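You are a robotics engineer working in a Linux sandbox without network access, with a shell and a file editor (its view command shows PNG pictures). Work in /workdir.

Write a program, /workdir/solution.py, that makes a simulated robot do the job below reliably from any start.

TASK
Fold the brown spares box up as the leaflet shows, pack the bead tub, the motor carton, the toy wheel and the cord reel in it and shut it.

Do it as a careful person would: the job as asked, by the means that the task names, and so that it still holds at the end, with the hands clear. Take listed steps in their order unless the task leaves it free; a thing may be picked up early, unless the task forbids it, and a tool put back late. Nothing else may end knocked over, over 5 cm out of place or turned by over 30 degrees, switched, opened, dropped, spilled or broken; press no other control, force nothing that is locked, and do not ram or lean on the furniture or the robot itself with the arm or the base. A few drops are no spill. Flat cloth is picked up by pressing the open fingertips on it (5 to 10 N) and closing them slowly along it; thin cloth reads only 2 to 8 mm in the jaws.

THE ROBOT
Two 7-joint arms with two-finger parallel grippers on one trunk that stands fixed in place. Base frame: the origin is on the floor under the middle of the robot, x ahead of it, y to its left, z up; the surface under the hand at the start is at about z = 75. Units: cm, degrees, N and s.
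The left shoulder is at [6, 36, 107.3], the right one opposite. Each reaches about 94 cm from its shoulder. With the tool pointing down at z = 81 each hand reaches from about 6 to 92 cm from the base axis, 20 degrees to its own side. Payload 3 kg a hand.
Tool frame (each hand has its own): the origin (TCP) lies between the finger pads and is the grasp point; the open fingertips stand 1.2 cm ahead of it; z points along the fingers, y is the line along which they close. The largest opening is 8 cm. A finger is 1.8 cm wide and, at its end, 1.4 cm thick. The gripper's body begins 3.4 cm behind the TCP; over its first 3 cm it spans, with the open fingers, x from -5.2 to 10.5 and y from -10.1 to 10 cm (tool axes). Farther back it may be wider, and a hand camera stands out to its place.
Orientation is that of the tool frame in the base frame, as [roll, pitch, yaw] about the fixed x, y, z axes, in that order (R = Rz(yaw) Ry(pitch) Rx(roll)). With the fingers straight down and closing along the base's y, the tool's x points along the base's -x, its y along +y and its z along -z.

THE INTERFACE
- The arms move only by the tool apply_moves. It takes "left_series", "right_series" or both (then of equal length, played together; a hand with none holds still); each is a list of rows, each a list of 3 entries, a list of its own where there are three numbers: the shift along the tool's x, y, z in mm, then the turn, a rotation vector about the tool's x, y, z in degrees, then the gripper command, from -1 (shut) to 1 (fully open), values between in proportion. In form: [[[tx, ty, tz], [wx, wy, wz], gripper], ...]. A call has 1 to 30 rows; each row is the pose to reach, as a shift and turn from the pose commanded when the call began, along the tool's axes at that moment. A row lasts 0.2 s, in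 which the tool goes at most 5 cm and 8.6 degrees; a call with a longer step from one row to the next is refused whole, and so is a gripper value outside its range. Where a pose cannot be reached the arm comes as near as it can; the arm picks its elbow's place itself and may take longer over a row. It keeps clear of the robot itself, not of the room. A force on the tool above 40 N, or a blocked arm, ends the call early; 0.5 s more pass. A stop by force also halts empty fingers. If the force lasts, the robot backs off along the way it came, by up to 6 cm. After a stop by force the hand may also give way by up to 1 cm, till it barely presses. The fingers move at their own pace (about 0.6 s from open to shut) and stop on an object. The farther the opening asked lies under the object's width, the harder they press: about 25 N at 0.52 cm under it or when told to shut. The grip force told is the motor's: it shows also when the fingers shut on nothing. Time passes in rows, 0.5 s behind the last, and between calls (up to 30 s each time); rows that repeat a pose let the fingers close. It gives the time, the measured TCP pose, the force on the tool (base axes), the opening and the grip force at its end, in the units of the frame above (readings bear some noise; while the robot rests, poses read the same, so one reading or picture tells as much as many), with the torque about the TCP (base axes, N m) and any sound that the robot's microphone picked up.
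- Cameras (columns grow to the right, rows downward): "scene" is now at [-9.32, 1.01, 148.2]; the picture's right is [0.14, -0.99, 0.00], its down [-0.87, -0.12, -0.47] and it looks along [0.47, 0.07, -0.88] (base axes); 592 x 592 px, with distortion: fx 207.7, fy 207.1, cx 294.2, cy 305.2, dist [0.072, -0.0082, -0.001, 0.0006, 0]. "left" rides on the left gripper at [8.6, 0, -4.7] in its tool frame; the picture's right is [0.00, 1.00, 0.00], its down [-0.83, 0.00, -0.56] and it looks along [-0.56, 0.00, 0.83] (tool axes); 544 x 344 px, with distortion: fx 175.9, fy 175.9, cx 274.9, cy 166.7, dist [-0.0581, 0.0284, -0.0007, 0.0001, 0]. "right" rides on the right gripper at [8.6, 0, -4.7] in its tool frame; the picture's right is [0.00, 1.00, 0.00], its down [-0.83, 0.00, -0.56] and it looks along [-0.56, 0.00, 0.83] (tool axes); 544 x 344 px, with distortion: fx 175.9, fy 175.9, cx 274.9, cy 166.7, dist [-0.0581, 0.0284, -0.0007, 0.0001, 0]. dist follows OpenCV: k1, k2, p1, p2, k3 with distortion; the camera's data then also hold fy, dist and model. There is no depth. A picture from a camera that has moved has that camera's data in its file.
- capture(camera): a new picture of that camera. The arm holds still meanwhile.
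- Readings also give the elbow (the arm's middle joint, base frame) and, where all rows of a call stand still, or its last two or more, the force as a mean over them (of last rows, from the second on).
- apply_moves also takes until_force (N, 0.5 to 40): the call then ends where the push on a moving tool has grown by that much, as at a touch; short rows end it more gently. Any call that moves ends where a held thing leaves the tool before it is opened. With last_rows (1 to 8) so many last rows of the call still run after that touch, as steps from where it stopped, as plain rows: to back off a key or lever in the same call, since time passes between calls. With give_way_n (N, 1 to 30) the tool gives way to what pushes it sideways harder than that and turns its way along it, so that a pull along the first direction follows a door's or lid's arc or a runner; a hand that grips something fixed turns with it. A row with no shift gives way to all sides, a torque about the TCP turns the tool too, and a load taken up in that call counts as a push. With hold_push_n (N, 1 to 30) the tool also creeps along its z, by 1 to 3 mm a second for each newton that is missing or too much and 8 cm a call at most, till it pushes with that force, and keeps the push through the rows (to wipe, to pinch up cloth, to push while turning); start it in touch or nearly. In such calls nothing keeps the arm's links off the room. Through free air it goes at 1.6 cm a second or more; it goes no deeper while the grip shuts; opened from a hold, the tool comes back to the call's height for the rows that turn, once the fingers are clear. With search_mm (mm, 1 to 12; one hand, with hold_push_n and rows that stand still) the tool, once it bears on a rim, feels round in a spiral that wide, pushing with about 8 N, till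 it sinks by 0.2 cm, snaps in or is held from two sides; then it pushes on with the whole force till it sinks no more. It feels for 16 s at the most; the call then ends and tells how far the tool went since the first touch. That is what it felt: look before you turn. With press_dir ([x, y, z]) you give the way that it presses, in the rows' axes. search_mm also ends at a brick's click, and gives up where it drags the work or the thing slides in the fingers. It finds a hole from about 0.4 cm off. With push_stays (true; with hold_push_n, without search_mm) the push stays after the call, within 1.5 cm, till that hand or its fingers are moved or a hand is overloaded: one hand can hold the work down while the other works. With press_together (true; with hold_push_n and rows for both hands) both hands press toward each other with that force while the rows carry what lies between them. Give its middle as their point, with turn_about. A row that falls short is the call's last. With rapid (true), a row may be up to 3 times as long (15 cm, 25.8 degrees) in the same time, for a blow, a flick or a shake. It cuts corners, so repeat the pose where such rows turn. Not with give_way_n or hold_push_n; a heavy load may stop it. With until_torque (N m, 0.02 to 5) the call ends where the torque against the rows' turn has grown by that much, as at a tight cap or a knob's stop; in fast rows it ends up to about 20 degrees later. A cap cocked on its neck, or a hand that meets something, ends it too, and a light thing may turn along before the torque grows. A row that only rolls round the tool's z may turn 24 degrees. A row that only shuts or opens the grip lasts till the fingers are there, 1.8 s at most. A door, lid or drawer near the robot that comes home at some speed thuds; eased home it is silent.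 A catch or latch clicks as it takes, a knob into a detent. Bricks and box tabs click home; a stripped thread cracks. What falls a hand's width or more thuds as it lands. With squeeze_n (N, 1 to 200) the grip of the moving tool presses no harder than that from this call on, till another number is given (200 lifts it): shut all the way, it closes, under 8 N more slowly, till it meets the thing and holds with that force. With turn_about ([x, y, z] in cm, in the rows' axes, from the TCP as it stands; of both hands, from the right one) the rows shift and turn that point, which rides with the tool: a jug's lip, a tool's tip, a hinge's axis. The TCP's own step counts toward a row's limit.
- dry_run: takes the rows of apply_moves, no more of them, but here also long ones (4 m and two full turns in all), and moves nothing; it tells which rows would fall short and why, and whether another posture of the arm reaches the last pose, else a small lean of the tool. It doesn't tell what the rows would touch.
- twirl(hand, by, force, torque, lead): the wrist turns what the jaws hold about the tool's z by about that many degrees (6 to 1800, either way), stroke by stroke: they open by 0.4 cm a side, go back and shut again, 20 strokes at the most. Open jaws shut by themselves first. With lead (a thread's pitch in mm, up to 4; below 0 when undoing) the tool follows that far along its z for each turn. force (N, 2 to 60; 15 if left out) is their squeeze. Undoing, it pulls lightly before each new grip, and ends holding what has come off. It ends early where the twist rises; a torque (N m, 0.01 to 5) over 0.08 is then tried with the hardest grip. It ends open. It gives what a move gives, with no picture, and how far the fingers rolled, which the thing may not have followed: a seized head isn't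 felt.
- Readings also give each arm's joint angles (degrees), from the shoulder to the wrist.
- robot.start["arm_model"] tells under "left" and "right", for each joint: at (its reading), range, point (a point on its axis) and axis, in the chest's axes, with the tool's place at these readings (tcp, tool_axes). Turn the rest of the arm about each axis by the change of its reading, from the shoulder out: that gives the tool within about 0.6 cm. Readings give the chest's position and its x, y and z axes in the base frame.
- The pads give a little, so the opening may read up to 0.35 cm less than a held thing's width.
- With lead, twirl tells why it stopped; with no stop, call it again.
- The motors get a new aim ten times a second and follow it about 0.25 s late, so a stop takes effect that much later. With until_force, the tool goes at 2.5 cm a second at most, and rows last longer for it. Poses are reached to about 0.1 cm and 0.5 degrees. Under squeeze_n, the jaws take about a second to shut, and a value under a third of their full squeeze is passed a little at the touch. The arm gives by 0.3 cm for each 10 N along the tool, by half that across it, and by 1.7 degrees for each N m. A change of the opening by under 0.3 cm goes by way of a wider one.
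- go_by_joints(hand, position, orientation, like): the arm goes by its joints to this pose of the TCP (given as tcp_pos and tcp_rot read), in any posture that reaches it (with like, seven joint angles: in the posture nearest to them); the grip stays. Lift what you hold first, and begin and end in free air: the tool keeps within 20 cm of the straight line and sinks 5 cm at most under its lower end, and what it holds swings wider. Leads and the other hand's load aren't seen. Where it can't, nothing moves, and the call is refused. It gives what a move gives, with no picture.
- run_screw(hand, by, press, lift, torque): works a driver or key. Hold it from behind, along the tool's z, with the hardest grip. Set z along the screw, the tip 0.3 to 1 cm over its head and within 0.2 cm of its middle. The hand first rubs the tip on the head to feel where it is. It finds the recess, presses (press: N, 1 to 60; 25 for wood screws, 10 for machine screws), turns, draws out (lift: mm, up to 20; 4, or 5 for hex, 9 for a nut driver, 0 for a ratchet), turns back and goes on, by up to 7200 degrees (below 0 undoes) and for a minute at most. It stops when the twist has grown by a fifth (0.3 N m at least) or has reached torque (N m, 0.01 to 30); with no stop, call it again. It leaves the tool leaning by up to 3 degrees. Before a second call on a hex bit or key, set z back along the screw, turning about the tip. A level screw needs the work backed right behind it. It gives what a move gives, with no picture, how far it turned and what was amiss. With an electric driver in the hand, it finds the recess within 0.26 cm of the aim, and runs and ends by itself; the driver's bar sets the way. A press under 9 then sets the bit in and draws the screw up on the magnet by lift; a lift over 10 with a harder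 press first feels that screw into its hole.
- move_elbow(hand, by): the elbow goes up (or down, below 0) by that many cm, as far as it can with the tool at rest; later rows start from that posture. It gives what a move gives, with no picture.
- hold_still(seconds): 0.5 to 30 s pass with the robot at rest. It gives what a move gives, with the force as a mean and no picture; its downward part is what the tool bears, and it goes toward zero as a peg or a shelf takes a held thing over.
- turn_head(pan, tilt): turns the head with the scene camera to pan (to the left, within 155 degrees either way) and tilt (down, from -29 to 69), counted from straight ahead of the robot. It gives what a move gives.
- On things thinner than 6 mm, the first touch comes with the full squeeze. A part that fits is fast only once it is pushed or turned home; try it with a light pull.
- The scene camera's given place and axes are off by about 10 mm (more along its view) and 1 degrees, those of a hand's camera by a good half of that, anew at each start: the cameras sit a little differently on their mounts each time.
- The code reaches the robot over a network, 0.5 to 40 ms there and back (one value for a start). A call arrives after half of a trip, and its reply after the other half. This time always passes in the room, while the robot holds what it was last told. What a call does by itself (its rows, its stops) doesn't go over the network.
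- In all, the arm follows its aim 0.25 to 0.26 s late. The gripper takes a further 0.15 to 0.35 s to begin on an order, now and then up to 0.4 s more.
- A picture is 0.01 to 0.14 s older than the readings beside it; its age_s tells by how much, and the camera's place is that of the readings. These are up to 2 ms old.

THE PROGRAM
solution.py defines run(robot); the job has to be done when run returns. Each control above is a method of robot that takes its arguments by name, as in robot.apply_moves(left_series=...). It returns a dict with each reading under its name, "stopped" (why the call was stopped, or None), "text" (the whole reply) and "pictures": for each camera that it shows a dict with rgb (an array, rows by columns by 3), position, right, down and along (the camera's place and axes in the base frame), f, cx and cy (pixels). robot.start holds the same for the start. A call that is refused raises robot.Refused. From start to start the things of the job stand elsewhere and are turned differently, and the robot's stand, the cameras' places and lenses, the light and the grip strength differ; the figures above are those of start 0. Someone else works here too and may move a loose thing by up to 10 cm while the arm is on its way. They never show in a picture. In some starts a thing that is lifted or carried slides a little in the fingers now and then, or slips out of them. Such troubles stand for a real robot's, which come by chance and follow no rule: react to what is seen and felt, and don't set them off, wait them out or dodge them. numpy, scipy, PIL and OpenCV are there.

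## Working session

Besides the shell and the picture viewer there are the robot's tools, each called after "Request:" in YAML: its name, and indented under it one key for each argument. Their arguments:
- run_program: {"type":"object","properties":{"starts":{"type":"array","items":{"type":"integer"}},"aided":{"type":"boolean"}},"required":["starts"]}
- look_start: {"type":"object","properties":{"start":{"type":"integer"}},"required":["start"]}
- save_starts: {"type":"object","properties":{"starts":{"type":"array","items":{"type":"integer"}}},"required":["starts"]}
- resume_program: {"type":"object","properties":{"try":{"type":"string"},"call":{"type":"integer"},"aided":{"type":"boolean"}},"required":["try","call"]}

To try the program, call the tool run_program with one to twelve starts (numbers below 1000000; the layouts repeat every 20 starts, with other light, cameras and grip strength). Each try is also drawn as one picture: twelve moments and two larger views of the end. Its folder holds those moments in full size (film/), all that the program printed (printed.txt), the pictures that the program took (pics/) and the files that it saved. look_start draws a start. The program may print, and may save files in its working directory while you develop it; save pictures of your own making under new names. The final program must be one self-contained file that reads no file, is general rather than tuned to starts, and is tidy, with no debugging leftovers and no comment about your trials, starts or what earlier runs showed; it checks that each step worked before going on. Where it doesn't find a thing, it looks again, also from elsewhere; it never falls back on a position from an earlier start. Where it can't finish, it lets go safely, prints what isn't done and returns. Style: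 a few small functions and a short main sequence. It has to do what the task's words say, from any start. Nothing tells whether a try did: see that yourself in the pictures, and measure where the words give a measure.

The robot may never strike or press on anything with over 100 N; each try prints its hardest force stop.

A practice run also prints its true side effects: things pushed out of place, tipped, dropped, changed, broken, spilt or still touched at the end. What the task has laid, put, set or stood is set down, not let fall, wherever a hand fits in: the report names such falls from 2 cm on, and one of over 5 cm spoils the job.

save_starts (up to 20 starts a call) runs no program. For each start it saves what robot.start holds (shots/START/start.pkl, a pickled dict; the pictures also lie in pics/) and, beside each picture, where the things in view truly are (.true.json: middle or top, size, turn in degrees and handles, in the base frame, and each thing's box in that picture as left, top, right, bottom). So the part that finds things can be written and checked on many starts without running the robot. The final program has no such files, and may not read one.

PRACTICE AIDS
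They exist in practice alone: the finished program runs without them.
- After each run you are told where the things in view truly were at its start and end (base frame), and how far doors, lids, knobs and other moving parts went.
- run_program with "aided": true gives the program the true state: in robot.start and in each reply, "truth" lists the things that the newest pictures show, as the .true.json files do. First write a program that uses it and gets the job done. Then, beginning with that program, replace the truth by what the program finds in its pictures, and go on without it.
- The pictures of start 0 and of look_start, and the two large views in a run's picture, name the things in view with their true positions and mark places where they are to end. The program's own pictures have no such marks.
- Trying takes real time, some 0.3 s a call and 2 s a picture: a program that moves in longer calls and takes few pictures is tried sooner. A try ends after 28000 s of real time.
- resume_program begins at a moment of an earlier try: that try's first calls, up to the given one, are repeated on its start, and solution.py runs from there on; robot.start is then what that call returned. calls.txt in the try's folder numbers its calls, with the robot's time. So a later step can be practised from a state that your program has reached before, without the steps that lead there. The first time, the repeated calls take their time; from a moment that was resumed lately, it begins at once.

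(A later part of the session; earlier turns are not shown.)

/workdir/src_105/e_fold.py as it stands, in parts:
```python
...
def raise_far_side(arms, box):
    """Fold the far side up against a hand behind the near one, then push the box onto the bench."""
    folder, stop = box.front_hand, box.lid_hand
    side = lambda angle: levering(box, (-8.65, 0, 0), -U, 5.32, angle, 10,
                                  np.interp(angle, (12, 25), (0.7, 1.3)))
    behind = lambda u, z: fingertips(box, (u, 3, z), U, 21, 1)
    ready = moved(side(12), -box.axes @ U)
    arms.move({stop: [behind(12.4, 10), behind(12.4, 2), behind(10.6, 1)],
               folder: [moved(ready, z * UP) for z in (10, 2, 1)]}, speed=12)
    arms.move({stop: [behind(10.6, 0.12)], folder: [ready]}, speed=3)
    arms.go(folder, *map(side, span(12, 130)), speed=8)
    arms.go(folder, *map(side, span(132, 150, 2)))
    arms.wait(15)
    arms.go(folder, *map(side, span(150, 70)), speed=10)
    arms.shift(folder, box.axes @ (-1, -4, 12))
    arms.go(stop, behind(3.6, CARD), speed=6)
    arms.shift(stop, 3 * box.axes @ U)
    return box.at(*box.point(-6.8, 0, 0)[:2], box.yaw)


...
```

Request:
resume_program:
  try: "100_start200"
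  call: 155

```text
start 200: the program ran to its end; ended at 234 s after 0 calls; force stops 1, the hardest at 40 N; side effects: none; picture: runs/108_start200/film.png
truly, at the start (base frame, cm): brown spares box middle [47.1, 7.1, 75.1], turned -147.0 degrees; bead tub middle [51.7, 43.5, 76.3], turned 126.0 degrees; brown spares box inside top [47.2, 6.9, 75.3], turned -147.0 degrees; motor carton middle [50.9, 32.9, 76.3], turned -175.0 degrees; toy wheel middle [58.0, -34.1, 76.0], turned 43.0 degrees; cord reel middle [36.0, -24.1, 76.3], turned 169.0 degrees; brown spares box lid flap middle [63.9, -19.0, 75.1], turned to 0.0 degrees (shut 90.0, open 0.0); leaflet middle [84.8, -2.7, 88.3], turned -92.0 degrees; brown spares box lid middle [58.5, -10.7, 75.1], turned to 0.0 degrees (shut 90.0, open 0.0); brown spares box left lid wing middle [67.3, -5.4, 75.1], turned to 0.0 degrees (shut 90.0, open 0.0); brown spares box left front ear middle [50.8, 22.3, 75.1], turned to -0.0 degrees (shut 90.0, open 0.0); brown spares box right lid wing middle [50.1, -16.5, 75.1], turned to 0.0 degrees (shut 90.0, open 0.0); brown spares box inner wall middle [38.0, 21.2, 75.1], turned to -0.0 degrees (shut 90.0, open 0.0); brown spares box wall top middle [39.6, 18.7, 75.1], turned to -0.0 degrees (shut 90.0, open 0.0); brown spares box front wall middle [41.2, 16.2, 75.1], turned to -0.0 degrees (shut 90.0, open 0.0); brown spares box back wall middle [53.0, -2.0, 75.1], turned to -0.0 degrees (shut 90.0, open 0.0)
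truly, at the end (base frame, cm): brown spares box middle [41.7, 5.9, 75.1], turned -178.0 degrees; bead tub middle [51.0, 49.0, 76.3], turned 126.0 degrees; brown spares box inside top [41.7, 5.7, 75.3], turned -178.0 degrees; motor carton middle [58.9, 52.9, 76.3], turned -176.0 degrees; toy wheel middle [58.9, -48.9, 76.0], turned 44.0 degrees; cord reel middle [43.0, -49.0, 76.3], turned 169.0 degrees; brown spares box right side middle [33.0, 5.6, 77.8], turned to 87.5 degrees (shut 90.0, open 0.0); brown spares box left side middle [53.0, 6.3, 75.7], turned to 12.4 degrees (shut 90.0, open 0.0); brown spares box right back ear middle [32.7, -5.1, 77.8], turned to -12.7 degrees (shut 90.0, open 0.0); brown spares box left back ear middle [53.3, -4.5, 75.7], turned to 0.2 degrees (shut 90.0, open 0.0); brown spares box left front ear middle [52.6, 17.0, 75.7], turned to 0.4 degrees (shut 90.0, open 0.0); brown spares box back wall middle [42.1, -4.9, 75.1], turned to 0.0 degrees (shut 90.0, open 0.0); brown spares box right front ear middle [31.9, 16.2, 77.8], turned to -13.5 degrees (shut 90.0, open 0.0); brown spares box front wall middle [41.3, 16.7, 75.2], turned to 0.4 degrees (shut 90.0, open 0.0); brown spares box right lid wing middle [32.2, -15.9, 75.2], turned to 0.0 degrees (shut 90.0, open 0.0); brown spares box wall top middle [41.2, 19.7, 75.2], turned to -0.0 degrees (shut 90.0, open 0.0)
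truly, parts that move: brown spares box lid flap turns from 90 (shut) to 0 (open) degrees: 0 at the start, 0 to 0 on the way, -0 at the end; brown spares box lid turns from 90 (shut) to 0 (open) degrees: 0 at the start, -0.1 to 0.1 on the way, -0 at the end; brown spares box left lid wing turns from 90 (shut) to 0 (open) degrees: 0 at the start, 0 to 1.3 on the way, 1.3 at the end; brown spares box left front ear turns from 90 (shut) to 0 (open) degrees: -0 at the start, -0 to 0.5 on the way, 0.4 at the end; brown spares box right lid wing turns from 90 (shut) to 0 (open) degrees: 0 at the start, 0 to 0.1 on the way, 0 at the end; brown spares box inner wall turns from 90 (shut) to 0 (open) degrees: -0 at the start, -0 to -0 on the way, -0 at the end; brown spares box wall top turns from 90 (shut) to 0 (open) degrees: -0 at the start, -0 to -0 on the way, -0 at the end; brown spares box front wall turns from 90 (shut) to 0 (open) degrees: -0 at the start, -0 to 1.6 on the way, 0.4 at the end
t: 233.7
left_tcp_pos: [57.52, 6.31, 76.42]
left_tcp_rot: [179.9, -9.9, -178.4]
left_ft_force: [0.2, 0.7, -0.1]
left_wrist_torque: [0.0, 0.0, -0.01]
left_width: 7.99
left_gripper_force: 0.1
left_joint angles: [17.1, 40.5, 12.2, 108.4, -4.9, 40.7, 32.6]
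left_elbow: [31.28, 26.48, 126.15]
right_tcp_pos: [31.48, 2.58, 76.46]
right_tcp_rot: [-180.0, 20.9, -178.1]
right_ft_force: [-0.2, 0.1, 0.0]
right_wrist_torque: [0.02, 0.01, 0.03]
right_width: 7.97
right_gripper_force: 0.1
right_joint angles: [89.8, 29.6, -34.3, 142.5, -54.7, 1.9, 113.3]
right_elbow: [10.84, -14.55, 131.22]
left joints allow a turn about the tool's z of: [270.0, -120.0]
right joints allow a turn about the tool's z of: [110.0, -340.0]
chest position: [-0.0, -0.0, 107.3]
chest axes: [[1.0, 0.0, 0.0], [0.0, 1.0, 0.0], [0.0, 0.0, 1.0]]
head pan, tilt: [1.9, 50.1]
stops so far: 1, the hardest at 40 N
stopped in row 2 (right hand): the force on the tool passed its limit at 40 N (the readings are from after the stop); the commanded pose is now the measured one
```

Request:
resume_program:
  try: "105_start233"
  call: 179

```text
start 233: the program ran to its end; ended at 289 s after 0 calls; force stops 1, the hardest at 40 N; side effects: none; picture: runs/109_start233/film.png
truly, at the start (base frame, cm): brown spares box middle [64.6, 3.9, 75.1], turned -164.0 degrees; bead tub middle [60.3, 41.7, 76.3], turned 115.0 degrees; brown spares box inside top [64.7, 3.7, 75.3], turned -164.0 degrees; motor carton middle [68.7, 37.8, 76.3], turned 131.0 degrees; toy wheel middle [70.2, -40.2, 76.0], turned 99.0 degrees; cord reel middle [52.7, -32.7, 76.3], turned 135.0 degrees; brown spares box inner wall middle [60.1, 20.0, 75.1], turned to -0.0 degrees (shut 90.0, open 0.0); brown spares box right front ear middle [50.8, 11.2, 75.1], turned to -0.0 degrees (shut 90.0, open 0.0); brown spares box wall top middle [60.9, 17.2, 75.1], turned to -0.0 degrees (shut 90.0, open 0.0); brown spares box front wall middle [61.7, 14.3, 75.1], turned to -0.0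 degrees (shut 90.0, open 0.0); brown spares box right lid wing middle [60.5, -19.5, 75.1], turned to 0.0 degrees (shut 90.0, open 0.0); brown spares box right back ear middle [56.6, -9.5, 75.1], turned to 0.0 degrees (shut 90.0, open 0.0); brown spares box right side middle [53.7, 0.9, 75.1], turned to -0.0 degrees (shut 90.0, open 0.0); brown spares box lid middle [70.3, -16.5, 75.1], turned to 0.0 degrees (shut 90.0, open 0.0); brown spares box left front ear middle [72.6, 17.3, 75.1], turned to -0.0 degrees (shut 90.0, open 0.0); brown spares box back wall middle [67.5, -6.6, 75.1], turned to -0.0 degrees (shut 90.0, open 0.0)
truly, at the end (base frame, cm): brown spares box middle [59.7, 5.4, 75.2], turned -177.0 degrees; bead tub middle [60.0, 49.0, 76.3], turned 115.0 degrees; brown spares box inside top [59.7, 5.2, 75.3], turned -177.0 degrees; motor carton middle [68.0, 53.3, 76.3], turned 131.0 degrees; toy wheel middle [68.1, -49.0, 76.0], turned 99.0 degrees; cord reel middle [51.9, -49.0, 76.3], turned 135.0 degrees; brown spares box right side middle [50.9, 4.9, 77.8], turned to 86.1 degrees (shut 90.0, open 0.0); brown spares box right back ear middle [51.2, -5.9, 77.8], turned to -7.1 degrees (shut 90.0, open 0.0); brown spares box back wall middle [60.4, -5.4, 75.1], turned to 0.0 degrees (shut 90.0, open 0.0); brown spares box right front ear middle [49.8, 15.5, 77.8], turned to -10.1 degrees (shut 90.0, open 0.0); brown spares box left side middle [68.7, 5.9, 77.8], turned to 83.4 degrees (shut 90.0, open 0.0); brown spares box left front ear middle [68.1, 16.7, 77.8], turned to -1.1 degrees (shut 90.0, open 0.0); brown spares box front wall middle [59.1, 16.2, 75.2], turned to 0.0 degrees (shut 90.0, open 0.0); brown spares box right lid wing middle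 [50.8, -16.6, 75.2], turned to 0.4 degrees (shut 90.0, open 0.0); brown spares box wall top middle [58.9, 19.2, 75.2], turned to -0.1 degrees (shut 90.0, open 0.0); brown spares box left back ear middle [69.4, -4.8, 77.8], turned to -1.1 degrees (shut 90.0, open 0.0)
truly, parts that move: brown spares box inner wall turns from 90 (shut) to 0 (open) degrees: -0 at the start, -0 to 0.1 on the way, 0.1 at the end; brown spares box right front ear turns from 90 (shut) to 0 (open) degrees: -0 at the start, -22.8 to 0.1 on the way, -10.1 at the end; brown spares box wall top turns from 90 (shut) to 0 (open) degrees: -0 at the start, -0.1 to -0 on the way, -0.1 at the end; brown spares box front wall turns from 90 (shut) to 0 (open) degrees: -0 at the start, -0 to 1.2 on the way, 0 at the end; brown spares box right lid wing turns from 90 (shut) to 0 (open) degrees: 0 at the start, 0 to 0.4 on the way, 0.4 at the end; brown spares box right back ear turns from 90 (shut) to 0 (open) degrees: 0 at the start, -22.8 to 0 on the way, -7.1 at the end; brown spares box right side turns from 90 (shut) to 0 (open) degrees: -0 at the start, -0.4 to 144.4 on the way, 86.1 at the end; brown spares box lid turns from 90 (shut) to 0 (open) degrees: 0 at the start, 0 to 0.1 on the way, -0 at the end
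t: 289.1
left_tcp_pos: [68.3, 9.92, 91.86]
left_tcp_rot: [179.9, -10.1, -176.9]
left_ft_force: [0.1, 0.1, -0.4]
left_wrist_torque: [-0.04, -0.01, 0.01]
left_width: 7.99
left_gripper_force: 0.0
left_joint angles: [-0.5, 40.3, 28.5, 86.1, -14.7, 67.4, 33.4]
left_elbow: [31.93, 32.5, 126.71]
right_tcp_pos: [49.72, 1.92, 76.48]
right_tcp_rot: [-180.0, 20.9, -176.8]
right_ft_force: [-0.4, 0.4, 0.5]
right_wrist_torque: [-0.03, -0.03, 0.03]
right_width: 7.99
right_gripper_force: 0.1
right_joint angles: [38.6, 35.3, -1.3, 121.9, -63.9, 12.1, 96.2]
right_elbow: [25.7, -20.57, 128.23]
right joints allow a turn about the tool's z of: [120.0, -310.0]
chest position: [0.0, 0.02, 107.29]
chest axes: [[1.0, 0.0, 0.0], [0.0, 1.0, 0.0], [0.0, 0.0, 1.0]]
head pan, tilt: [2.2, 43.8]
stops so far: 1, the hardest at 40 N
stopped in row 5 (right hand): the force on the tool passed its limit at 40 N (the readings are from after the stop); the commanded pose is now the measured one
```

```bash
cd /workdir && sed -i 's/arms.move({stop: \[behind(10.6, 0.12)\], folder: \[ready\]}, speed=3)/arms.move({stop: [behind(10.6, CARD)], folder: [ready]}, speed=3)/' src/e_fold.py && diff -r src src_105; cp -r src src_110 && python3 build.py final && awk 'length>104' solution.py | wc -l; python3 -m pyflakes solution.py 2>&1 | head; grep -n "print\|open(" solution.py
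```

```text
diff -r src/c_things.py src_105/c_things.py
19c19
<     grid = np.mgrid[15:98:step, -80:80:step, 0:1][..., 0].transpose(1, 2, 0)
---
>     grid = np.mgrid[15:95:step, -80:80:step, 0:1][..., 0].transpose(1, 2, 0)
diff -r src/e_fold.py src_105/e_fold.py
136c136
<     arms.move({stop: [behind(10.6, CARD)], folder: [ready]}, speed=3)
---
>     arms.move({stop: [behind(10.6, 0.12)], folder: [ready]}, speed=3)
diff -r src/f_pack.py src_105/f_pack.py
29,30c29,30
<     """The hand has to lean outward close under its shoulder, and inward at the end of its reach."""
<     return np.interp(np.hypot(place[0] - 6, abs(place[1]) - 36), (25, 35, 70, 83), (25, 0, 0, -20))
---
>     """Close under a shoulder the elbow cannot fold enough, so the hand leans outward there."""
>     return np.interp(np.hypot(place[0] - 6, abs(place[1]) - 36), (25, 35), (25, 0))
56d55
<     lean = lean_at(things[name])
58c57
<     arms.go(hand, above(things[name][:2] + (6 + min(lean, 0) / 3, 0), 16, 0, lean, 8))
---
>     arms.go(hand, above(things[name][:2] + (6, 0), 16, 0, lean_at(things[name]), 8))
175c174
<             upright = abs(lean_at(things[name])) < 1
---
>             upright = lean_at(things[name]) < 1
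0
python3.13: No module named pyflakes
1215:        print(f'Stopped because {trouble}. Not done:', ', '.join(names))
```

Request:
run_program:
  starts: [220,221,222,224,228,230,231,237,276,253,267,239]

```text
start 220: the program ran to its end; ended at 850 s after 488 calls; force stops 0; side effects: none; picture: runs/110_start220/film.png
truly, at the start (base frame, cm): brown spares box middle [47.1, 7.1, 75.1], turned -147.0 degrees; bead tub middle [51.7, 43.5, 76.3], turned 126.0 degrees; brown spares box inside top [47.2, 6.9, 75.3], turned -147.0 degrees; motor carton middle [50.9, 32.9, 76.3], turned -175.0 degrees; toy wheel middle [58.0, -34.1, 76.0], turned 43.0 degrees; cord reel middle [36.0, -24.1, 76.3], turned 169.0 degrees; brown spares box lid flap middle [63.9, -19.0, 75.1], turned to 0.0 degrees (shut 90.0, open 0.0); brown spares box right lid wing middle [50.1, -16.5, 75.1], turned to 0.0 degrees (shut 90.0, open 0.0); brown spares box lid middle [58.5, -10.7, 75.1], turned to 0.0 degrees (shut 90.0, open 0.0); brown spares box left front ear middle [50.8, 22.3, 75.1], turned to -0.0 degrees (shut 90.0, open 0.0); brown spares box left lid wing middle [67.3, -5.4, 75.1], turned to 0.0 degrees (shut 90.0, open 0.0); brown spares box front wall middle [41.2, 16.2, 75.1], turned to -0.0 degrees (shut 90.0, open 0.0); brown spares box wall top middle [39.6, 18.7, 75.1], turned to -0.0 degrees (shut 90.0, open 0.0); brown spares box inner wall middle [38.0, 21.2, 75.1], turned to -0.0 degrees (shut 90.0, open 0.0); brown spares box left side middle [56.6, 13.2, 75.1], turned to -0.0 degrees (shut 90.0, open 0.0); brown spares box back wall middle [53.0, -2.0, 75.1], turned to -0.0 degrees (shut 90.0, open 0.0)
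truly, at the end (base frame, cm): brown spares box middle [45.4, -0.1, 75.1], turned -180.0 degrees; brown spares box wall top middle [45.4, 7.8, 80.5], turned to 78.3 degrees (shut 90.0, open 0.0); brown spares box inner wall middle [45.4, 7.4, 78.0], turned to 100.8 degrees (shut 90.0, open 0.0); brown spares box front wall middle [45.4, 8.1, 77.8], turned to 89.6 degrees (shut 90.0, open 0.0); brown spares box lid flap middle [45.4, 7.0, 78.0], turned to 86.6 degrees (shut 90.0, open 0.0); brown spares box right front ear middle [39.6, 7.8, 77.8], turned to 89.6 degrees (shut 90.0, open 0.0); brown spares box lid middle [45.4, -0.8, 80.3], turned to 93.2 degrees (shut 90.0, open 0.0); brown spares box right lid wing middle [37.5, -0.5, 78.3], turned to 98.5 degrees (shut 90.0, open 0.0); brown spares box right side middle [36.8, -0.1, 77.8], turned to 89.4 degrees (shut 90.0, open 0.0); brown spares box back wall middle [45.5, -8.3, 77.8], turned to 87.7 degrees (shut 90.0, open 0.0); brown spares box left side middle [54.1, 0.0, 77.8], turned to 89.4 degrees (shut 90.0, open 0.0); brown spares box right back ear middle [39.7, -7.9, 77.8], turned to 89.6 degrees (shut 90.0, open 0.0)
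truly, parts that move: brown spares box lid flap turns from 90 (shut) to 0 (open) degrees: 0 at the start, 0 to 108.1 on the way, 86.6 at the end; brown spares box right lid wing turns from 90 (shut) to 0 (open) degrees: 0 at the start, 0 to 172 on the way, 98.5 at the end; brown spares box lid turns from 90 (shut) to 0 (open) degrees: 0 at the start, -1.1 to 93.2 on the way, 93.2 at the end; brown spares box left front ear turns from 90 (shut) to 0 (open) degrees: -0 at the start, -13.1 to 147.3 on the way, 89.6 at the end; brown spares box left lid wing turns from 90 (shut) to 0 (open) degrees: 0 at the start, 0 to 172 on the way, 98.5 at the end; brown spares box front wall turns from 90 (shut) to 0 (open) degrees: -0 at the start, -2 to 90.5 on the way, 89.6 at the end; brown spares box wall top turns from 90 (shut) to 0 (open) degrees: -0 at the start, -0.1 to 81 on the way, 78.3 at the end; brown spares box inner wall turns from 90 (shut) to 0 (open) degrees: -0 at the start, -0 to 123.8 on the way, 100.8 at the end

start 221: the program ran to its end; ended at 689 s after 387 calls; force stops 0; side effects: none; picture: runs/110_start221/film.png
truly, at the start (base frame, cm): brown spares box middle [58.5, 2.8, 75.1], turned -167.0 degrees; bead tub middle [57.1, 37.4, 76.3], turned 128.0 degrees; brown spares box inside top [58.5, 2.6, 75.3], turned -167.0 degrees; motor carton middle [52.3, 29.3, 76.3], turned -76.0 degrees; toy wheel middle [57.1, -35.9, 76.0], turned -91.0 degrees; cord reel middle [44.0, -15.3, 76.3], turned -11.0 degrees; brown spares box right lid wing middle [53.1, -20.4, 75.1], turned to 0.0 degrees (shut 90.0, open 0.0); brown spares box inner wall middle [54.8, 19.2, 75.1], turned to -0.0 degrees (shut 90.0, open 0.0);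 brown spares box wall top middle [55.5, 16.3, 75.1], turned to -0.0 degrees (shut 90.0, open 0.0); brown spares box front wall middle [56.1, 13.4, 75.1], turned to -0.0 degrees (shut 90.0, open 0.0); brown spares box lid middle [63.1, -17.8, 75.1], turned to 0.0 degrees (shut 90.0, open 0.0); brown spares box right back ear middle [49.8, -10.2, 75.1], turned to 0.0 degrees (shut 90.0, open 0.0); brown spares box right front ear middle [45.1, 10.8, 75.1], turned to -0.0 degrees (shut 90.0, open 0.0); brown spares box lid flap middle [65.2, -27.4, 75.1], turned to 0.0 degrees (shut 90.0, open 0.0); brown spares box back wall middle [60.8, -7.8, 75.1], turned to -0.0 degrees (shut 90.0, open 0.0); brown spares box left front ear middle [67.1, 15.7, 75.1], turned to -0.0 degrees (shut 90.0, open 0.0)
truly, at the end (base frame, cm): brown spares box middle [55.7, 7.2, 75.1], turned 79.0 degrees; bead tub middle [57.1, 49.0, 76.3], turned 128.0 degrees; brown spares box inside top [55.5, 7.2, 75.3], turned 79.0 degrees; motor carton middle [47.0, 49.0, 76.3], turned -76.0 degrees; toy wheel middle [56.9, -49.0, 76.0], turned -91.0 degrees; cord reel middle [47.0, -49.0, 76.3], turned -11.0 degrees; brown spares box right lid wing middle [40.4, 18.1, 85.1], turned to 99.1 degrees (shut 90.0, open 0.0); brown spares box lid flap middle [32.3, 11.7, 90.6], turned to 51.4 degrees (shut 90.0, open 0.0); brown spares box left lid wing middle [36.6, 1.0, 84.6], turned to 44.2 degrees (shut 90.0, open 0.0); brown spares box lid middle [37.8, 10.6, 83.4], turned to 5.0 degrees (shut 90.0, open 0.0); brown spares box left side middle [54.0, -1.4, 77.8], turned to 88.7 degrees (shut 90.0, open 0.0); brown spares box right back ear middle [49.0, 14.3, 77.8], turned to 88.5 degrees (shut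 90.0, open 0.0); brown spares box left back ear middle [46.8, 3.0, 77.9], turned to 87.7 degrees (shut 90.0, open 0.0); brown spares box right side middle [57.3, 15.7, 77.8], turned to 89.0 degrees (shut 90.0, open 0.0); brown spares box wall top middle [63.4, 5.7, 80.5], turned to 78.9 degrees (shut 90.0, open 0.0); brown spares box back wall middle [45.5, 9.1, 76.7], turned to 36.3 degrees (shut 90.0, open 0.0)
truly, parts that move: brown spares box right lid wing turns from 90 (shut) to 0 (open) degrees: 0 at the start, 0 to 172 on the way, 99.1 at the end; brown spares box inner wall turns from 90 (shut) to 0 (open) degrees: -0 at the start, -0 to 124.2 on the way, 100.1 at the end; brown spares box wall top turns from 90 (shut) to 0 (open) degrees: -0 at the start, -0.2 to 79.7 on the way, 78.9 at the end; brown spares box front wall turns from 90 (shut) to 0 (open) degrees: -0 at the start, -1.5 to 90.5 on the way, 89.6 at the end; brown spares box lid turns from 90 (shut) to 0 (open) degrees: 0 at the start, -1.2 to 20.7 on the way, 5 at the end; brown spares box right back ear turns from 90 (shut) to 0 (open) degrees: 0 at the start, -17.2 to 151.2 on the way, 88.5 at the end; brown spares box right front ear turns from 90 (shut) to 0 (open) degrees: -0 at the start, -17.3 to 149.2 on the way, 89.6 at the end; brown spares box lid flap turns from 90 (shut) to 0 (open) degrees: 0 at the start, 0 to 101.9 on the way, 51.4 at the end
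Stopped because the wing is not between the fingers. Not done: fold wings, pack, turn lid aside, shut lid

start 222: the program ran to its end; ended at 828 s after 487 calls; force stops 0; side effects: none; picture: runs/110_start222/film.png
truly, at the start (base frame, cm): brown spares box middle [46.9, 4.8, 75.1], turned -170.0 degrees; bead tub middle [47.3, 42.4, 76.3], turned 158.0 degrees; brown spares box inside top [47.0, 4.7, 75.3], turned -170.0 degrees; motor carton middle [33.0, 35.8, 76.3], turned 28.0 degrees; toy wheel middle [36.8, -35.6, 76.0], turned -29.0 degrees; cord reel middle [55.2, -36.5, 76.3], turned -41.0 degrees; brown spares box left lid wing middle [60.7, -14.6, 75.1], turned to 0.0 degrees (shut 90.0, open 0.0); leaflet middle [74.2, 9.6, 88.3], turned -92.0 degrees; brown spares box lid flap middle [52.2, -25.7, 75.1], turned to 0.0 degrees (shut 90.0, open 0.0); brown spares box lid middle [50.5, -16.0, 75.1], turned to 0.0 degrees (shut 90.0, open 0.0); brown spares box left front ear middle [56.2, 17.3, 75.1], turned to -0.0 degrees (shut 90.0, open 0.0); brown spares box left back ear middle [59.9, -3.8, 75.1], turned to 0.0 degrees (shut 90.0, open 0.0); brown spares box inner wall middle [44.1, 21.3, 75.1], turned to -0.0 degrees (shut 90.0, open 0.0); brown spares box wall top middle [44.6, 18.4, 75.1], turned to -0.0 degrees (shut 90.0, open 0.0); brown spares box back wall middle [48.8, -5.8, 75.1], turned to -0.0 degrees (shut 90.0, open 0.0); brown spares box front wall middle [45.1, 15.5, 75.1], turned to -0.0 degrees (shut 90.0, open 0.0)
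truly, at the end (base frame, cm): brown spares box middle [40.4, -0.2, 75.1], turned -180.0 degrees; brown spares box wall top middle [40.4, 7.6, 80.5], turned to 78.6 degrees (shut 90.0, open 0.0); brown spares box inner wall middle [40.4, 7.3, 78.0], turned to 100.4 degrees (shut 90.0, open 0.0); brown spares box front wall middle [40.4, 8.0, 77.8], turned to 89.6 degrees (shut 90.0, open 0.0); brown spares box lid flap middle [40.4, 6.8, 77.9], turned to 86.4 degrees (shut 90.0, open 0.0); brown spares box right front ear middle [34.6, 7.6, 77.8], turned to 89.6 degrees (shut 90.0, open 0.0); brown spares box lid middle [40.4, -0.9, 80.3], turned to 93.4 degrees (shut 90.0, open 0.0); brown spares box right lid wing middle [32.5, -0.6, 78.3], turned to 98.3 degrees (shut 90.0, open 0.0); brown spares box right side middle [31.7, -0.2, 77.8], turned to 89.7 degrees (shut 90.0, open 0.0); brown spares box back wall middle [40.4, -8.5, 77.8], turned to 87.7 degrees (shut 90.0, open 0.0); brown spares box left side middle [49.1, -0.2, 77.8], turned to 89.5 degrees (shut 90.0, open 0.0); brown spares box right back ear middle [34.7, -8.1, 77.8], turned to 89.5 degrees (shut 90.0, open 0.0); leaflet middle [74.2, 9.6, 88.3], turned -92.0 degrees
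truly, parts that move: brown spares box left lid wing turns from 90 (shut) to 0 (open) degrees: 0 at the start, 0 to 172 on the way, 97.6 at the end; brown spares box lid flap turns from 90 (shut) to 0 (open) degrees: 0 at the start, 0 to 109.6 on the way, 86.4 at the end; brown spares box lid turns from 90 (shut) to 0 (open) degrees: 0 at the start, -1.2 to 93.4 on the way, 93.4 at the end; brown spares box left front ear turns from 90 (shut) to 0 (open) degrees: -0 at the start, -10 to 150 on the way, 89.6 at the end; brown spares box left back ear turns from 90 (shut) to 0 (open) degrees: 0 at the start, -10.2 to 150.6 on the way, 89.8 at the end; brown spares box inner wall turns from 90 (shut) to 0 (open) degrees: -0 at the start, -0.2 to 124.4 on the way, 100.4 at the end; brown spares box wall top turns from 90 (shut) to 0 (open) degrees: -0 at the start, -0 to 81.3 on the way, 78.6 at the end; brown spares box back wall turns from 90 (shut) to 0 (open) degrees: -0 at the start, -0.8 to 90.5 on the way, 87.7 at the end

start 224: the program ran to its end; ended at 825 s after 478 calls; force stops 0; side effects: none; picture: runs/110_start224/film.png
truly, at the start (base frame, cm): brown spares box middle [57.9, -7.1, 75.1], turned 162.0 degrees; bead tub middle [66.2, 34.3, 76.3], turned -29.0 degrees; brown spares box inside top [57.8, -7.3, 75.3], turned 162.0 degrees; motor carton middle [59.7, 22.5, 76.3], turned -146.0 degrees; toy wheel middle [57.1, -47.2, 76.0], turned 123.0 degrees; cord reel middle [71.8, -30.9, 76.3], turned -161.0 degrees; brown spares box left lid wing middle [61.0, -30.7, 75.1], turned to 0.0 degrees (shut 90.0, open 0.0); brown spares box inner wall middle [63.0, 8.8, 75.1], turned to -0.0 degrees (shut 90.0, open 0.0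); brown spares box left back ear middle [65.3, -20.8, 75.1], turned to 0.0 degrees (shut 90.0, open 0.0); brown spares box wall top middle [62.1, 6.0, 75.1], turned to -0.0 degrees (shut 90.0, open 0.0); brown spares box lid middle [51.4, -27.3, 75.1], turned to 0.0 degrees (shut 90.0, open 0.0); brown spares box front wall middle [61.2, 3.2, 75.1], turned to -0.0 degrees (shut 90.0, open 0.0); brown spares box back wall middle [54.5, -17.5, 75.1], turned to -0.0 degrees (shut 90.0, open 0.0); brown spares box right front ear middle [50.4, 6.6, 75.1], turned to -0.0 degrees (shut 90.0, open 0.0); brown spares box lid flap middle [48.4, -36.6, 75.1], turned to 0.0 degrees (shut 90.0, open 0.0); brown spares box left front ear middle [71.9, -0.4, 75.1], turned to -0.0 degrees (shut 90.0, open 0.0)
truly, at the end (base frame, cm): brown spares box middle [55.4, -0.2, 75.1], turned 180.0 degrees; brown spares box wall top middle [55.4, 7.6, 80.5], turned to 78.5 degrees (shut 90.0, open 0.0); brown spares box inner wall middle [55.4, 7.3, 78.0], turned to 100.6 degrees (shut 90.0, open 0.0); brown spares box front wall middle [55.4, 8.0, 77.8], turned to 89.6 degrees (shut 90.0, open 0.0); brown spares box lid flap middle [55.4, 6.8, 77.9], turned to 86.4 degrees (shut 90.0, open 0.0); brown spares box right front ear middle [49.6, 7.6, 77.8], turned to 89.6 degrees (shut 90.0, open 0.0); brown spares box lid middle [55.4, -0.9, 80.3], turned to 93.4 degrees (shut 90.0, open 0.0); brown spares box right lid wing middle [47.5, -0.6, 78.3], turned to 98.5 degrees (shut 90.0, open 0.0); brown spares box right side middle [46.7, -0.2, 77.8], turned to 89.8 degrees (shut 90.0, open 0.0); brown spares box back wall middle [55.4, -8.5, 77.8], turned to 87.7 degrees (shut 90.0,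 open 0.0); brown spares box left side middle [64.0, -0.2, 77.8], turned to 89.5 degrees (shut 90.0, open 0.0); brown spares box right back ear middle [49.6, -8.1, 77.8], turned to 89.5 degrees (shut 90.0, open 0.0); leaflet middle [92.1, -17.6, 88.3], turned -79.0 degrees
truly, parts that move: brown spares box left lid wing turns from 90 (shut) to 0 (open) degrees: 0 at the start, 0 to 172 on the way, 98.2 at the end; brown spares box inner wall turns from 90 (shut) to 0 (open) degrees: -0 at the start, -0.3 to 123.7 on the way, 100.6 at the end; brown spares box left back ear turns from 90 (shut) to 0 (open) degrees: 0 at the start, -11.2 to 148.8 on the way, 89.8 at the end; brown spares box wall top turns from 90 (shut) to 0 (open) degrees: -0 at the start, -0.2 to 80.2 on the way, 78.5 at the end; brown spares box lid turns from 90 (shut) to 0 (open) degrees: 0 at the start, -1.2 to 93.4 on the way, 93.4 at the end; brown spares box front wall turns from 90 (shut) to 0 (open) degrees: -0 at the start, -1.3 to 90.5 on the way, 89.6 at the end; brown spares box back wall turns from 90 (shut) to 0 (open) degrees: -0 at the start, -0.8 to 89.5 on the way, 87.7 at the end; brown spares box right front ear turns from 90 (shut) to 0 (open) degrees: -0 at the start, -23.7 to 148.8 on the way, 89.6 at the end

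start 228: the program ran to its end; ended at 836 s after 483 calls; force stops 0; side effects: none; picture: runs/110_start228/film.png
truly, at the start (base frame, cm): brown spares box middle [50.3, -0.8, 75.1], turned -162.0 degrees; bead tub middle [47.4, 36.7, 76.3], turned 86.0 degrees; brown spares box inside top [50.3, -0.9, 75.3], turned -162.0 degrees; motor carton middle [53.0, 29.0, 76.3], turned 117.0 degrees; toy wheel middle [63.1, -49.3, 76.0], turned -92.0 degrees; cord reel middle [61.7, -37.5, 76.3], turned 33.0 degrees; brown spares box lid flap middle [59.9, -30.2, 75.1], turned to 0.0 degrees (shut 90.0, open 0.0); brown spares box lid middle [56.8, -20.8, 75.1], turned to 0.0 degrees (shut 90.0, open 0.0); brown spares box right lid wing middle [47.2, -24.3, 75.1], turned to 0.0 degrees (shut 90.0, open 0.0); brown spares box left lid wing middle [66.7, -18.0, 75.1], turned to 0.0 degrees (shut 90.0, open 0.0); brown spares box back wall middle [53.6, -11.1, 75.1], turned to -0.0 degrees (shut 90.0, open 0.0); brown spares box right back ear middle [42.8, -14.5, 75.1], turned to 0.0 degrees (shut 90.0, open 0.0); brown spares box left front ear middle [57.7, 13.0, 75.1], turned to -0.0 degrees (shut 90.0, open 0.0); brown spares box left back ear middle [64.3, -7.5, 75.1], turned to 0.0 degrees (shut 90.0, open 0.0); leaflet middle [81.6, -7.3, 88.3], turned -94.0 degrees; brown spares box left side middle [61.0, 2.8, 75.1], turned to -0.0 degrees (shut 90.0, open 0.0)
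truly, at the end (base frame, cm): brown spares box middle [50.2, 0.0, 75.1], turned -180.0 degrees; brown spares box wall top middle [50.2, 7.9, 80.5], turned to 78.1 degrees (shut 90.0, open 0.0); brown spares box inner wall middle [50.2, 7.5, 78.0], turned to 101.0 degrees (shut 90.0, open 0.0); brown spares box front wall middle [50.2, 8.2, 77.8], turned to 89.6 degrees (shut 90.0, open 0.0); brown spares box lid flap middle [50.2, 7.1, 77.9], turned to 86.4 degrees (shut 90.0, open 0.0); brown spares box right front ear middle [44.4, 7.9, 77.8], turned to 89.6 degrees (shut 90.0, open 0.0); brown spares box lid middle [50.2, -0.7, 80.3], turned to 93.4 degrees (shut 90.0, open 0.0); brown spares box right lid wing middle [42.3, -0.4, 78.3], turned to 98.4 degrees (shut 90.0, open 0.0); brown spares box right side middle [41.5, 0.0, 77.8], turned to 89.7 degrees (shut 90.0, open 0.0); brown spares box back wall middle [50.2, -8.2, 77.8], turned to 87.7 degrees (shut 90.0, open 0.0); brown spares box left side middle [58.9, 0.1, 77.8], turned to 89.5 degrees (shut 90.0, open 0.0); brown spares box right back ear middle [44.5, -7.8, 77.8], turned to 89.5 degrees (shut 90.0, open 0.0); leaflet middle [81.8, -7.3, 88.3], turned -93.0 degrees
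truly, parts that move: brown spares box lid flap turns from 90 (shut) to 0 (open) degrees: 0 at the start, 0 to 108.4 on the way, 86.4 at the end; brown spares box lid turns from 90 (shut) to 0 (open) degrees: 0 at the start, -1.1 to 93.4 on the way, 93.4 at the end; brown spares box right lid wing turns from 90 (shut) to 0 (open) degrees: 0 at the start, 0 to 172 on the way, 98.4 at the end; brown spares box left lid wing turns from 90 (shut) to 0 (open) degrees: 0 at the start, 0 to 172 on the way, 98.3 at the end; brown spares box back wall turns from 90 (shut) to 0 (open) degrees: -0 at the start, -0.9 to 90.5 on the way, 87.7 at the end; brown spares box right back ear turns from 90 (shut) to 0 (open) degrees: 0 at the start, -21.3 to 150.5 on the way, 89.5 at the end; brown spares box left front ear turns from 90 (shut) to 0 (open) degrees: -0 at the start, -9.2 to 149.4 on the way, 89.6 at the end; brown spares box left back ear turns from 90 (shut) to 0 (open) degrees: 0 at the start, -9.4 to 151 on the way, 89.8 at the end

start 230: the program ran to its end; ended at 821 s after 485 calls; force stops 0; side effects: none; picture: runs/110_start230/film.png
truly, at the start (base frame, cm): brown spares box middle [58.1, 2.8, 75.1], turned -171.0 degrees; bead tub middle [45.7, 29.5, 76.3], turned 27.0 degrees; brown spares box inside top [58.1, 2.7, 75.3], turned -171.0 degrees; motor carton middle [57.0, 36.5, 76.3], turned 45.0 degrees; toy wheel middle [44.3, -29.3, 76.0], turned -90.0 degrees; cord reel middle [62.5, -39.3, 76.3], turned -102.0 degrees; brown spares box inner wall middle [55.5, 19.4, 75.1], turned to -0.0 degrees (shut 90.0, open 0.0); brown spares box lid middle [61.3, -18.0, 75.1], turned to 0.0 degrees (shut 90.0, open 0.0); brown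 spares box lid flap middle [62.8, -27.8, 75.1], turned to 0.0 degrees (shut 90.0, open 0.0); brown spares box wall top middle [56.0, 16.5, 75.1], turned to -0.0 degrees (shut 90.0, open 0.0); brown spares box right lid wing middle [51.3, -19.9, 75.1], turned to 0.0 degrees (shut 90.0, open 0.0); brown spares box left lid wing middle [71.5, -16.8, 75.1], turned to 0.0 degrees (shut 90.0, open 0.0); brown spares box front wall middle [56.4, 13.5, 75.1], turned to -0.0 degrees (shut 90.0, open 0.0); brown spares box back wall middle [59.7, -7.9, 75.1], turned to -0.0 degrees (shut 90.0, open 0.0); brown spares box left front ear middle [67.6, 15.2, 75.1], turned to -0.0 degrees (shut 90.0, open 0.0); brown spares box right back ear middle [48.6, -9.5, 75.1], turned to 0.0 degrees (shut 90.0, open 0.0)
truly, at the end (base frame, cm): brown spares box middle [50.1, -0.2, 75.1], turned -180.0 degrees; brown spares box wall top middle [50.1, 7.6, 80.5], turned to 76.8 degrees (shut 90.0, open 0.0); brown spares box lid flap middle [50.1, 6.8, 78.1], turned to 86.9 degrees (shut 90.0, open 0.0); brown spares box inner wall middle [50.1, 7.2, 78.0], turned to 102.2 degrees (shut 90.0, open 0.0); brown spares box front wall middle [50.1, 7.9, 77.8], turned to 89.6 degrees (shut 90.0, open 0.0); brown spares box right front ear middle [44.3, 7.6, 77.8], turned to 89.6 degrees (shut 90.0, open 0.0); brown spares box lid middle [50.1, -0.9, 80.4], turned to 92.9 degrees (shut 90.0, open 0.0); brown spares box right lid wing middle [42.2, -0.6, 78.3], turned to 98.5 degrees (shut 90.0, open 0.0); brown spares box right side middle [41.4, -0.2, 77.8], turned to 89.4 degrees (shut 90.0, open 0.0); brown spares box back wall middle [50.1, -8.5, 77.8], turned to 87.7 degrees (shut 90.0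, open 0.0); brown spares box left side middle [58.8, -0.2, 77.8], turned to 89.4 degrees (shut 90.0, open 0.0); brown spares box right back ear middle [44.4, -8.1, 77.8], turned to 89.5 degrees (shut 90.0, open 0.0); leaflet middle [87.7, -11.2, 88.3], turned -75.0 degrees
truly, parts that move: brown spares box inner wall turns from 90 (shut) to 0 (open) degrees: -0 at the start, -0.4 to 124.4 on the way, 102.2 at the end; brown spares box lid turns from 90 (shut) to 0 (open) degrees: 0 at the start, -1.1 to 92.9 on the way, 92.9 at the end; brown spares box lid flap turns from 90 (shut) to 0 (open) degrees: 0 at the start, 0 to 109.2 on the way, 86.9 at the end; brown spares box wall top turns from 90 (shut) to 0 (open) degrees: -0 at the start, -0.2 to 80 on the way, 76.8 at the end; brown spares box right lid wing turns from 90 (shut) to 0 (open) degrees: 0 at the start, 0 to 172 on the way, 98.5 at the end; brown spares box left lid wing turns from 90 (shut) to 0 (open) degrees: 0 at the start, 0 to 172 on the way, 98.3 at the end; brown spares box front wall turns from 90 (shut) to 0 (open) degrees: -0 at the start, -1.3 to 90.5 on the way, 89.6 at the end; brown spares box back wall turns from 90 (shut) to 0 (open) degrees: -0 at the start, -0.6 to 90.5 on the way, 87.7 at the end

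start 231: the program ran to its end; ended at 834 s after 501 calls; force stops 0; side effects: none; picture: runs/110_start231/film.png
truly, at the start (base frame, cm): brown spares box middle [55.9, -7.4, 75.1], turned -18.0 degrees; bead tub middle [55.6, 40.2, 76.3], turned 173.0 degrees; brown spares box inside top [55.9, -7.2, 75.3], turned -18.0 degrees; motor carton middle [46.1, 26.1, 76.3], turned 65.0 degrees; toy wheel middle [49.9, -43.4, 76.0], turned -94.0 degrees; cord reel middle [39.4, -24.0, 76.3], turned 57.0 degrees; brown spares box lid flap middle [65.6, 22.0, 75.1], turned to 0.0 degrees (shut 90.0, open 0.0); brown spares box left lid wing middle [52.9, 16.2, 75.1], turned to 0.0 degrees (shut 90.0, open 0.0); brown spares box lid middle [62.5, 12.7, 75.1], turned to 0.0 degrees (shut 90.0, open 0.0); brown spares box right front ear middle [63.2, -21.1, 75.1], turned to -0.0 degrees (shut 90.0, open 0.0); brown spares box right lid wing middle [72.3, 9.8, 75.1], turned to 0.0 degrees (shut 90.0, open 0.0); brown spares box wall top middle [51.6, -20.5, 75.1], turned to -0.0 degrees (shut 90.0, open 0.0); brown spares box inner wall middle [50.6, -23.3, 75.1], turned to -0.0 degrees (shut 90.0, open 0.0); brown spares box front wall middle [52.5, -17.7, 75.1], turned to -0.0 degrees (shut 90.0, open 0.0); brown spares box left back ear middle [48.5, 6.4, 75.1], turned to 0.0 degrees (shut 90.0, open 0.0); brown spares box back wall middle [59.3, 2.9, 75.1], turned to -0.0 degrees (shut 90.0, open 0.0)
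truly, at the end (base frame, cm): brown spares box middle [50.1, 0.0, 75.1], turned 0.0 degrees; brown spares box wall top middle [50.2, -7.8, 80.5], turned to 79.9 degrees (shut 90.0, open 0.0); brown spares box lid flap middle [50.2, -7.0, 78.1], turned to 87.1 degrees (shut 90.0, open 0.0); brown spares box inner wall middle [50.2, -7.5, 78.0], turned to 99.3 degrees (shut 90.0, open 0.0); brown spares box front wall middle [50.2, -8.2, 77.8], turned to 89.6 degrees (shut 90.0, open 0.0); brown spares box left front ear middle [44.5, -7.8, 77.8], turned to 89.6 degrees (shut 90.0, open 0.0); brown spares box lid middle [50.1, 0.7, 80.4], turned to 92.7 degrees (shut 90.0, open 0.0); brown spares box left lid wing middle [42.2, 0.4, 78.4], turned to 98.3 degrees (shut 90.0, open 0.0); brown spares box left side middle [41.5, 0.0, 77.8], turned to 89.6 degrees (shut 90.0, open 0.0); brown spares box back wall middle [50.1, 8.3, 77.8], turned to 87.7 degrees (shut 90.0, open 0.0); brown spares box right side middle [58.8, 0.1, 77.8], turned to 89.3 degrees (shut 90.0, open 0.0); brown spares box left back ear middle [44.4, 7.8, 77.8], turned to 89.5 degrees (shut 90.0, open 0.0); leaflet middle [86.2, -13.7, 88.3], turned -93.0 degrees
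truly, parts that move: brown spares box lid flap turns from 90 (shut) to 0 (open) degrees: 0 at the start, 0 to 110.5 on the way, 87.1 at the end; brown spares box left lid wing turns from 90 (shut) to 0 (open) degrees: 0 at the start, 0 to 172 on the way, 98.3 at the end; brown spares box lid turns from 90 (shut) to 0 (open) degrees: 0 at the start, -1.1 to 92.7 on the way, 92.7 at the end; brown spares box right front ear turns from 90 (shut) to 0 (open) degrees: -0 at the start, -8.1 to 149.2 on the way, 89.6 at the end; brown spares box right lid wing turns from 90 (shut) to 0 (open) degrees: 0 at the start, 0 to 172 on the way, 99 at the end; brown spares box wall top turns from 90 (shut) to 0 (open) degrees: -0 at the start, -0.2 to 81.1 on the way, 79.9 at the end; brown spares box inner wall turns from 90 (shut) to 0 (open) degrees: -0 at the start, -0.2 to 124.5 on the way, 99.3 at the end; brown spares box front wall turns from 90 (shut) to 0 (open) degrees: -0 at the start, -1.1 to 90.5 on the way, 89.6 at the end

start 237: the program ran to its end; ended at 813 s after 479 calls; force stops 0; side effects: none; picture: runs/110_start237/film.png
truly, at the start (base frame, cm): brown spares box middle [45.9, 17.2, 75.1], turned 169.0 degrees; bead tub middle [35.6, 41.0, 76.3], turned 35.0 degrees; brown spares box inside top [45.9, 17.0, 75.3], turned 169.0 degrees; motor carton middle [50.2, 48.0, 76.3], turned 156.0 degrees; toy wheel middle [42.5, -40.7, 76.0], turned -53.0 degrees; cord reel middle [45.4, -24.4, 76.3], turned -76.0 degrees; brown spares box left lid wing middle [51.9, -5.9, 75.1], turned to 0.0 degrees (shut 90.0, open 0.0); brown spares box lid middle [41.9, -3.6, 75.1], turned to 0.0 degrees (shut 90.0, open 0.0); brown spares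 box left back ear middle [54.9, 4.4, 75.1], turned to 0.0 degrees (shut 90.0, open 0.0); brown spares box back wall middle [43.8, 6.5, 75.1], turned to -0.0 degrees (shut 90.0, open 0.0); brown spares box lid flap middle [40.0, -13.2, 75.1], turned to 0.0 degrees (shut 90.0, open 0.0); brown spares box right lid wing middle [31.7, -1.9, 75.1], turned to 0.0 degrees (shut 90.0, open 0.0); brown spares box right back ear middle [32.8, 8.8, 75.1], turned to 0.0 degrees (shut 90.0, open 0.0); brown spares box left side middle [57.0, 15.0, 75.1], turned to -0.0 degrees (shut 90.0, open 0.0); brown spares box inner wall middle [49.1, 33.6, 75.1], turned to -0.0 degrees (shut 90.0, open 0.0); brown spares box wall top middle [48.6, 30.7, 75.1], turned to -0.0 degrees (shut 90.0, open 0.0)
truly, at the end (base frame, cm): brown spares box middle [45.3, -0.2, 75.1], turned 180.0 degrees; brown spares box wall top middle [45.3, 7.7, 80.5], turned to 77.0 degrees (shut 90.0, open 0.0); brown spares box inner wall middle [45.3, 7.3, 78.0], turned to 102.0 degrees (shut 90.0, open 0.0); brown spares box front wall middle [45.3, 8.0, 77.8], turned to 89.6 degrees (shut 90.0, open 0.0); brown spares box lid flap middle [45.3, 6.9, 77.9], turned to 86.3 degrees (shut 90.0, open 0.0); brown spares box right front ear middle [39.6, 7.7, 77.8], turned to 89.6 degrees (shut 90.0, open 0.0); brown spares box lid middle [45.3, -0.9, 80.3], turned to 93.6 degrees (shut 90.0, open 0.0); brown spares box right lid wing middle [37.4, -0.6, 78.2], turned to 98.4 degrees (shut 90.0, open 0.0); brown spares box right side middle [36.6, -0.2, 77.8], turned to 89.7 degrees (shut 90.0, open 0.0); brown spares box left side middle [54.0, -0.2, 77.8], turned to 89.5 degrees (shut 90.0, open 0.0); brown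 spares box back wall middle [45.3, -8.4, 77.8], turned to 87.7 degrees (shut 90.0, open 0.0); brown spares box right back ear middle [39.6, -8.0, 77.8], turned to 89.5 degrees (shut 90.0, open 0.0); leaflet middle [77.3, 9.5, 88.3], turned -87.0 degrees
truly, parts that move: brown spares box left lid wing turns from 90 (shut) to 0 (open) degrees: 0 at the start, 0 to 172 on the way, 99 at the end; brown spares box lid turns from 90 (shut) to 0 (open) degrees: 0 at the start, -1.2 to 93.6 on the way, 93.6 at the end; brown spares box left back ear turns from 90 (shut) to 0 (open) degrees: 0 at the start, -9.7 to 149.5 on the way, 89.8 at the end; brown spares box back wall turns from 90 (shut) to 0 (open) degrees: -0 at the start, -0.5 to 90.5 on the way, 87.7 at the end; brown spares box lid flap turns from 90 (shut) to 0 (open) degrees: 0 at the start, 0 to 107.7 on the way, 86.3 at the end; brown spares box right lid wing turns from 90 (shut) to 0 (open) degrees: 0 at the start, 0 to 172 on the way, 98.4 at the end; brown spares box right back ear turns from 90 (shut) to 0 (open) degrees: 0 at the start, -25 to 150.4 on the way, 89.5 at the end; brown spares box left side turns from 90 (shut) to 0 (open) degrees: -0 at the start, -0.1 to 140.8 on the way, 89.5 at the end

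start 276: the program ran to its end; ended at 838 s after 488 calls; force stops 1, the hardest at 40 N; side effects: none; picture: runs/110_start276/film.png
truly, at the start (base frame, cm): brown spares box middle [63.4, 2.2, 75.1], turned 167.0 degrees; bead tub middle [49.9, 24.6, 76.3], turned -30.0 degrees; brown spares box inside top [63.4, 2.0, 75.3], turned 167.0 degrees; motor carton middle [78.3, 31.5, 76.3], turned 30.0 degrees; toy wheel middle [70.5, -42.5, 76.0], turned -92.0 degrees; cord reel middle [60.6, -36.2, 76.3], turned -94.0 degrees; brown spares box lid flap middle [56.7, -28.0, 75.1], turned to 0.0 degrees (shut 90.0, open 0.0); brown spares box right lid wing middle [48.8, -16.5, 75.1], turned to 0.0 degrees (shut 90.0, open 0.0); brown spares box lid middle [58.9, -18.4, 75.1], turned to 0.0 degrees (shut 90.0, open 0.0); brown spares box inner wall middle [67.1, 18.6, 75.1], turned to -0.0 degrees (shut 90.0, open 0.0); brown spares box wall top middle [66.5, 15.7, 75.1], turned to -0.0 degrees (shut 90.0, open 0.0); brown spares box right front ear middle [54.8, 15.2, 75.1], turned to -0.0 degrees (shut 90.0, open 0.0); brown spares box front wall middle [65.8, 12.8, 75.1], turned to -0.0 degrees (shut 90.0, open 0.0); brown spares box left lid wing middle [68.8, -21.0, 75.1], turned to 0.0 degrees (shut 90.0, open 0.0); brown spares box back wall middle [61.1, -8.4, 75.1], turned to -0.0 degrees (shut 90.0, open 0.0); brown spares box right back ear middle [50.1, -5.8, 75.1], turned to 0.0 degrees (shut 90.0, open 0.0)
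truly, at the end (base frame, cm): brown spares box middle [60.1, -0.4, 75.1], turned -180.0 degrees; brown spares box wall top middle [60.1, 7.5, 80.5], turned to 77.7 degrees (shut 90.0, open 0.0); brown spares box inner wall middle [60.1, 7.1, 78.0], turned to 101.4 degrees (shut 90.0, open 0.0); brown spares box front wall middle [60.1, 7.8, 77.8], turned to 89.6 degrees (shut 90.0, open 0.0); brown spares box lid flap middle [60.1, 6.6, 77.9], turned to 86.4 degrees (shut 90.0, open 0.0); brown spares box right front ear middle [54.4, 7.4, 77.8], turned to 89.6 degrees (shut 90.0, open 0.0); brown spares box lid middle [60.1, -1.1, 80.3], turned to 93.5 degrees (shut 90.0, open 0.0); brown spares box right lid wing middle [52.2, -0.8, 78.3], turned to 98.7 degrees (shut 90.0, open 0.0); brown spares box right side middle [51.5, -0.4, 77.8], turned to 89.5 degrees (shut 90.0, open 0.0); brown spares box back wall middle [60.1, -8.7, 77.8], turned to 87.7 degrees (shut 90.0, open 0.0); brown spares box left side middle [68.8, -0.4, 77.8], turned to 89.5 degrees (shut 90.0, open 0.0); brown spares box right back ear middle [54.4, -8.3, 77.8], turned to 89.5 degrees (shut 90.0, open 0.0)
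truly, parts that move: brown spares box lid flap turns from 90 (shut) to 0 (open) degrees: 0 at the start, 0 to 108.9 on the way, 86.4 at the end; brown spares box right lid wing turns from 90 (shut) to 0 (open) degrees: 0 at the start, 0 to 172 on the way, 98.7 at the end; brown spares box lid turns from 90 (shut) to 0 (open) degrees: 0 at the start, -1.2 to 93.5 on the way, 93.5 at the end; brown spares box inner wall turns from 90 (shut) to 0 (open) degrees: -0 at the start, -0.3 to 123.3 on the way, 101.4 at the end; brown spares box wall top turns from 90 (shut) to 0 (open) degrees: -0 at the start, -0.2 to 80.7 on the way, 77.7 at the end; brown spares box right front ear turns from 90 (shut) to 0 (open) degrees: -0 at the start, -22.1 to 150 on the way, 89.6 at the end; brown spares box front wall turns from 90 (shut) to 0 (open) degrees: -0 at the start, -0.6 to 90.5 on the way, 89.6 at the end; brown spares box left lid wing turns from 90 (shut) to 0 (open) degrees: 0 at the start, 0 to 172 on the way, 98.8 at the end

start 253: the program ran to its end; ended at 835 s after 488 calls; force stops 0; side effects: none; picture: runs/110_start253/film.png
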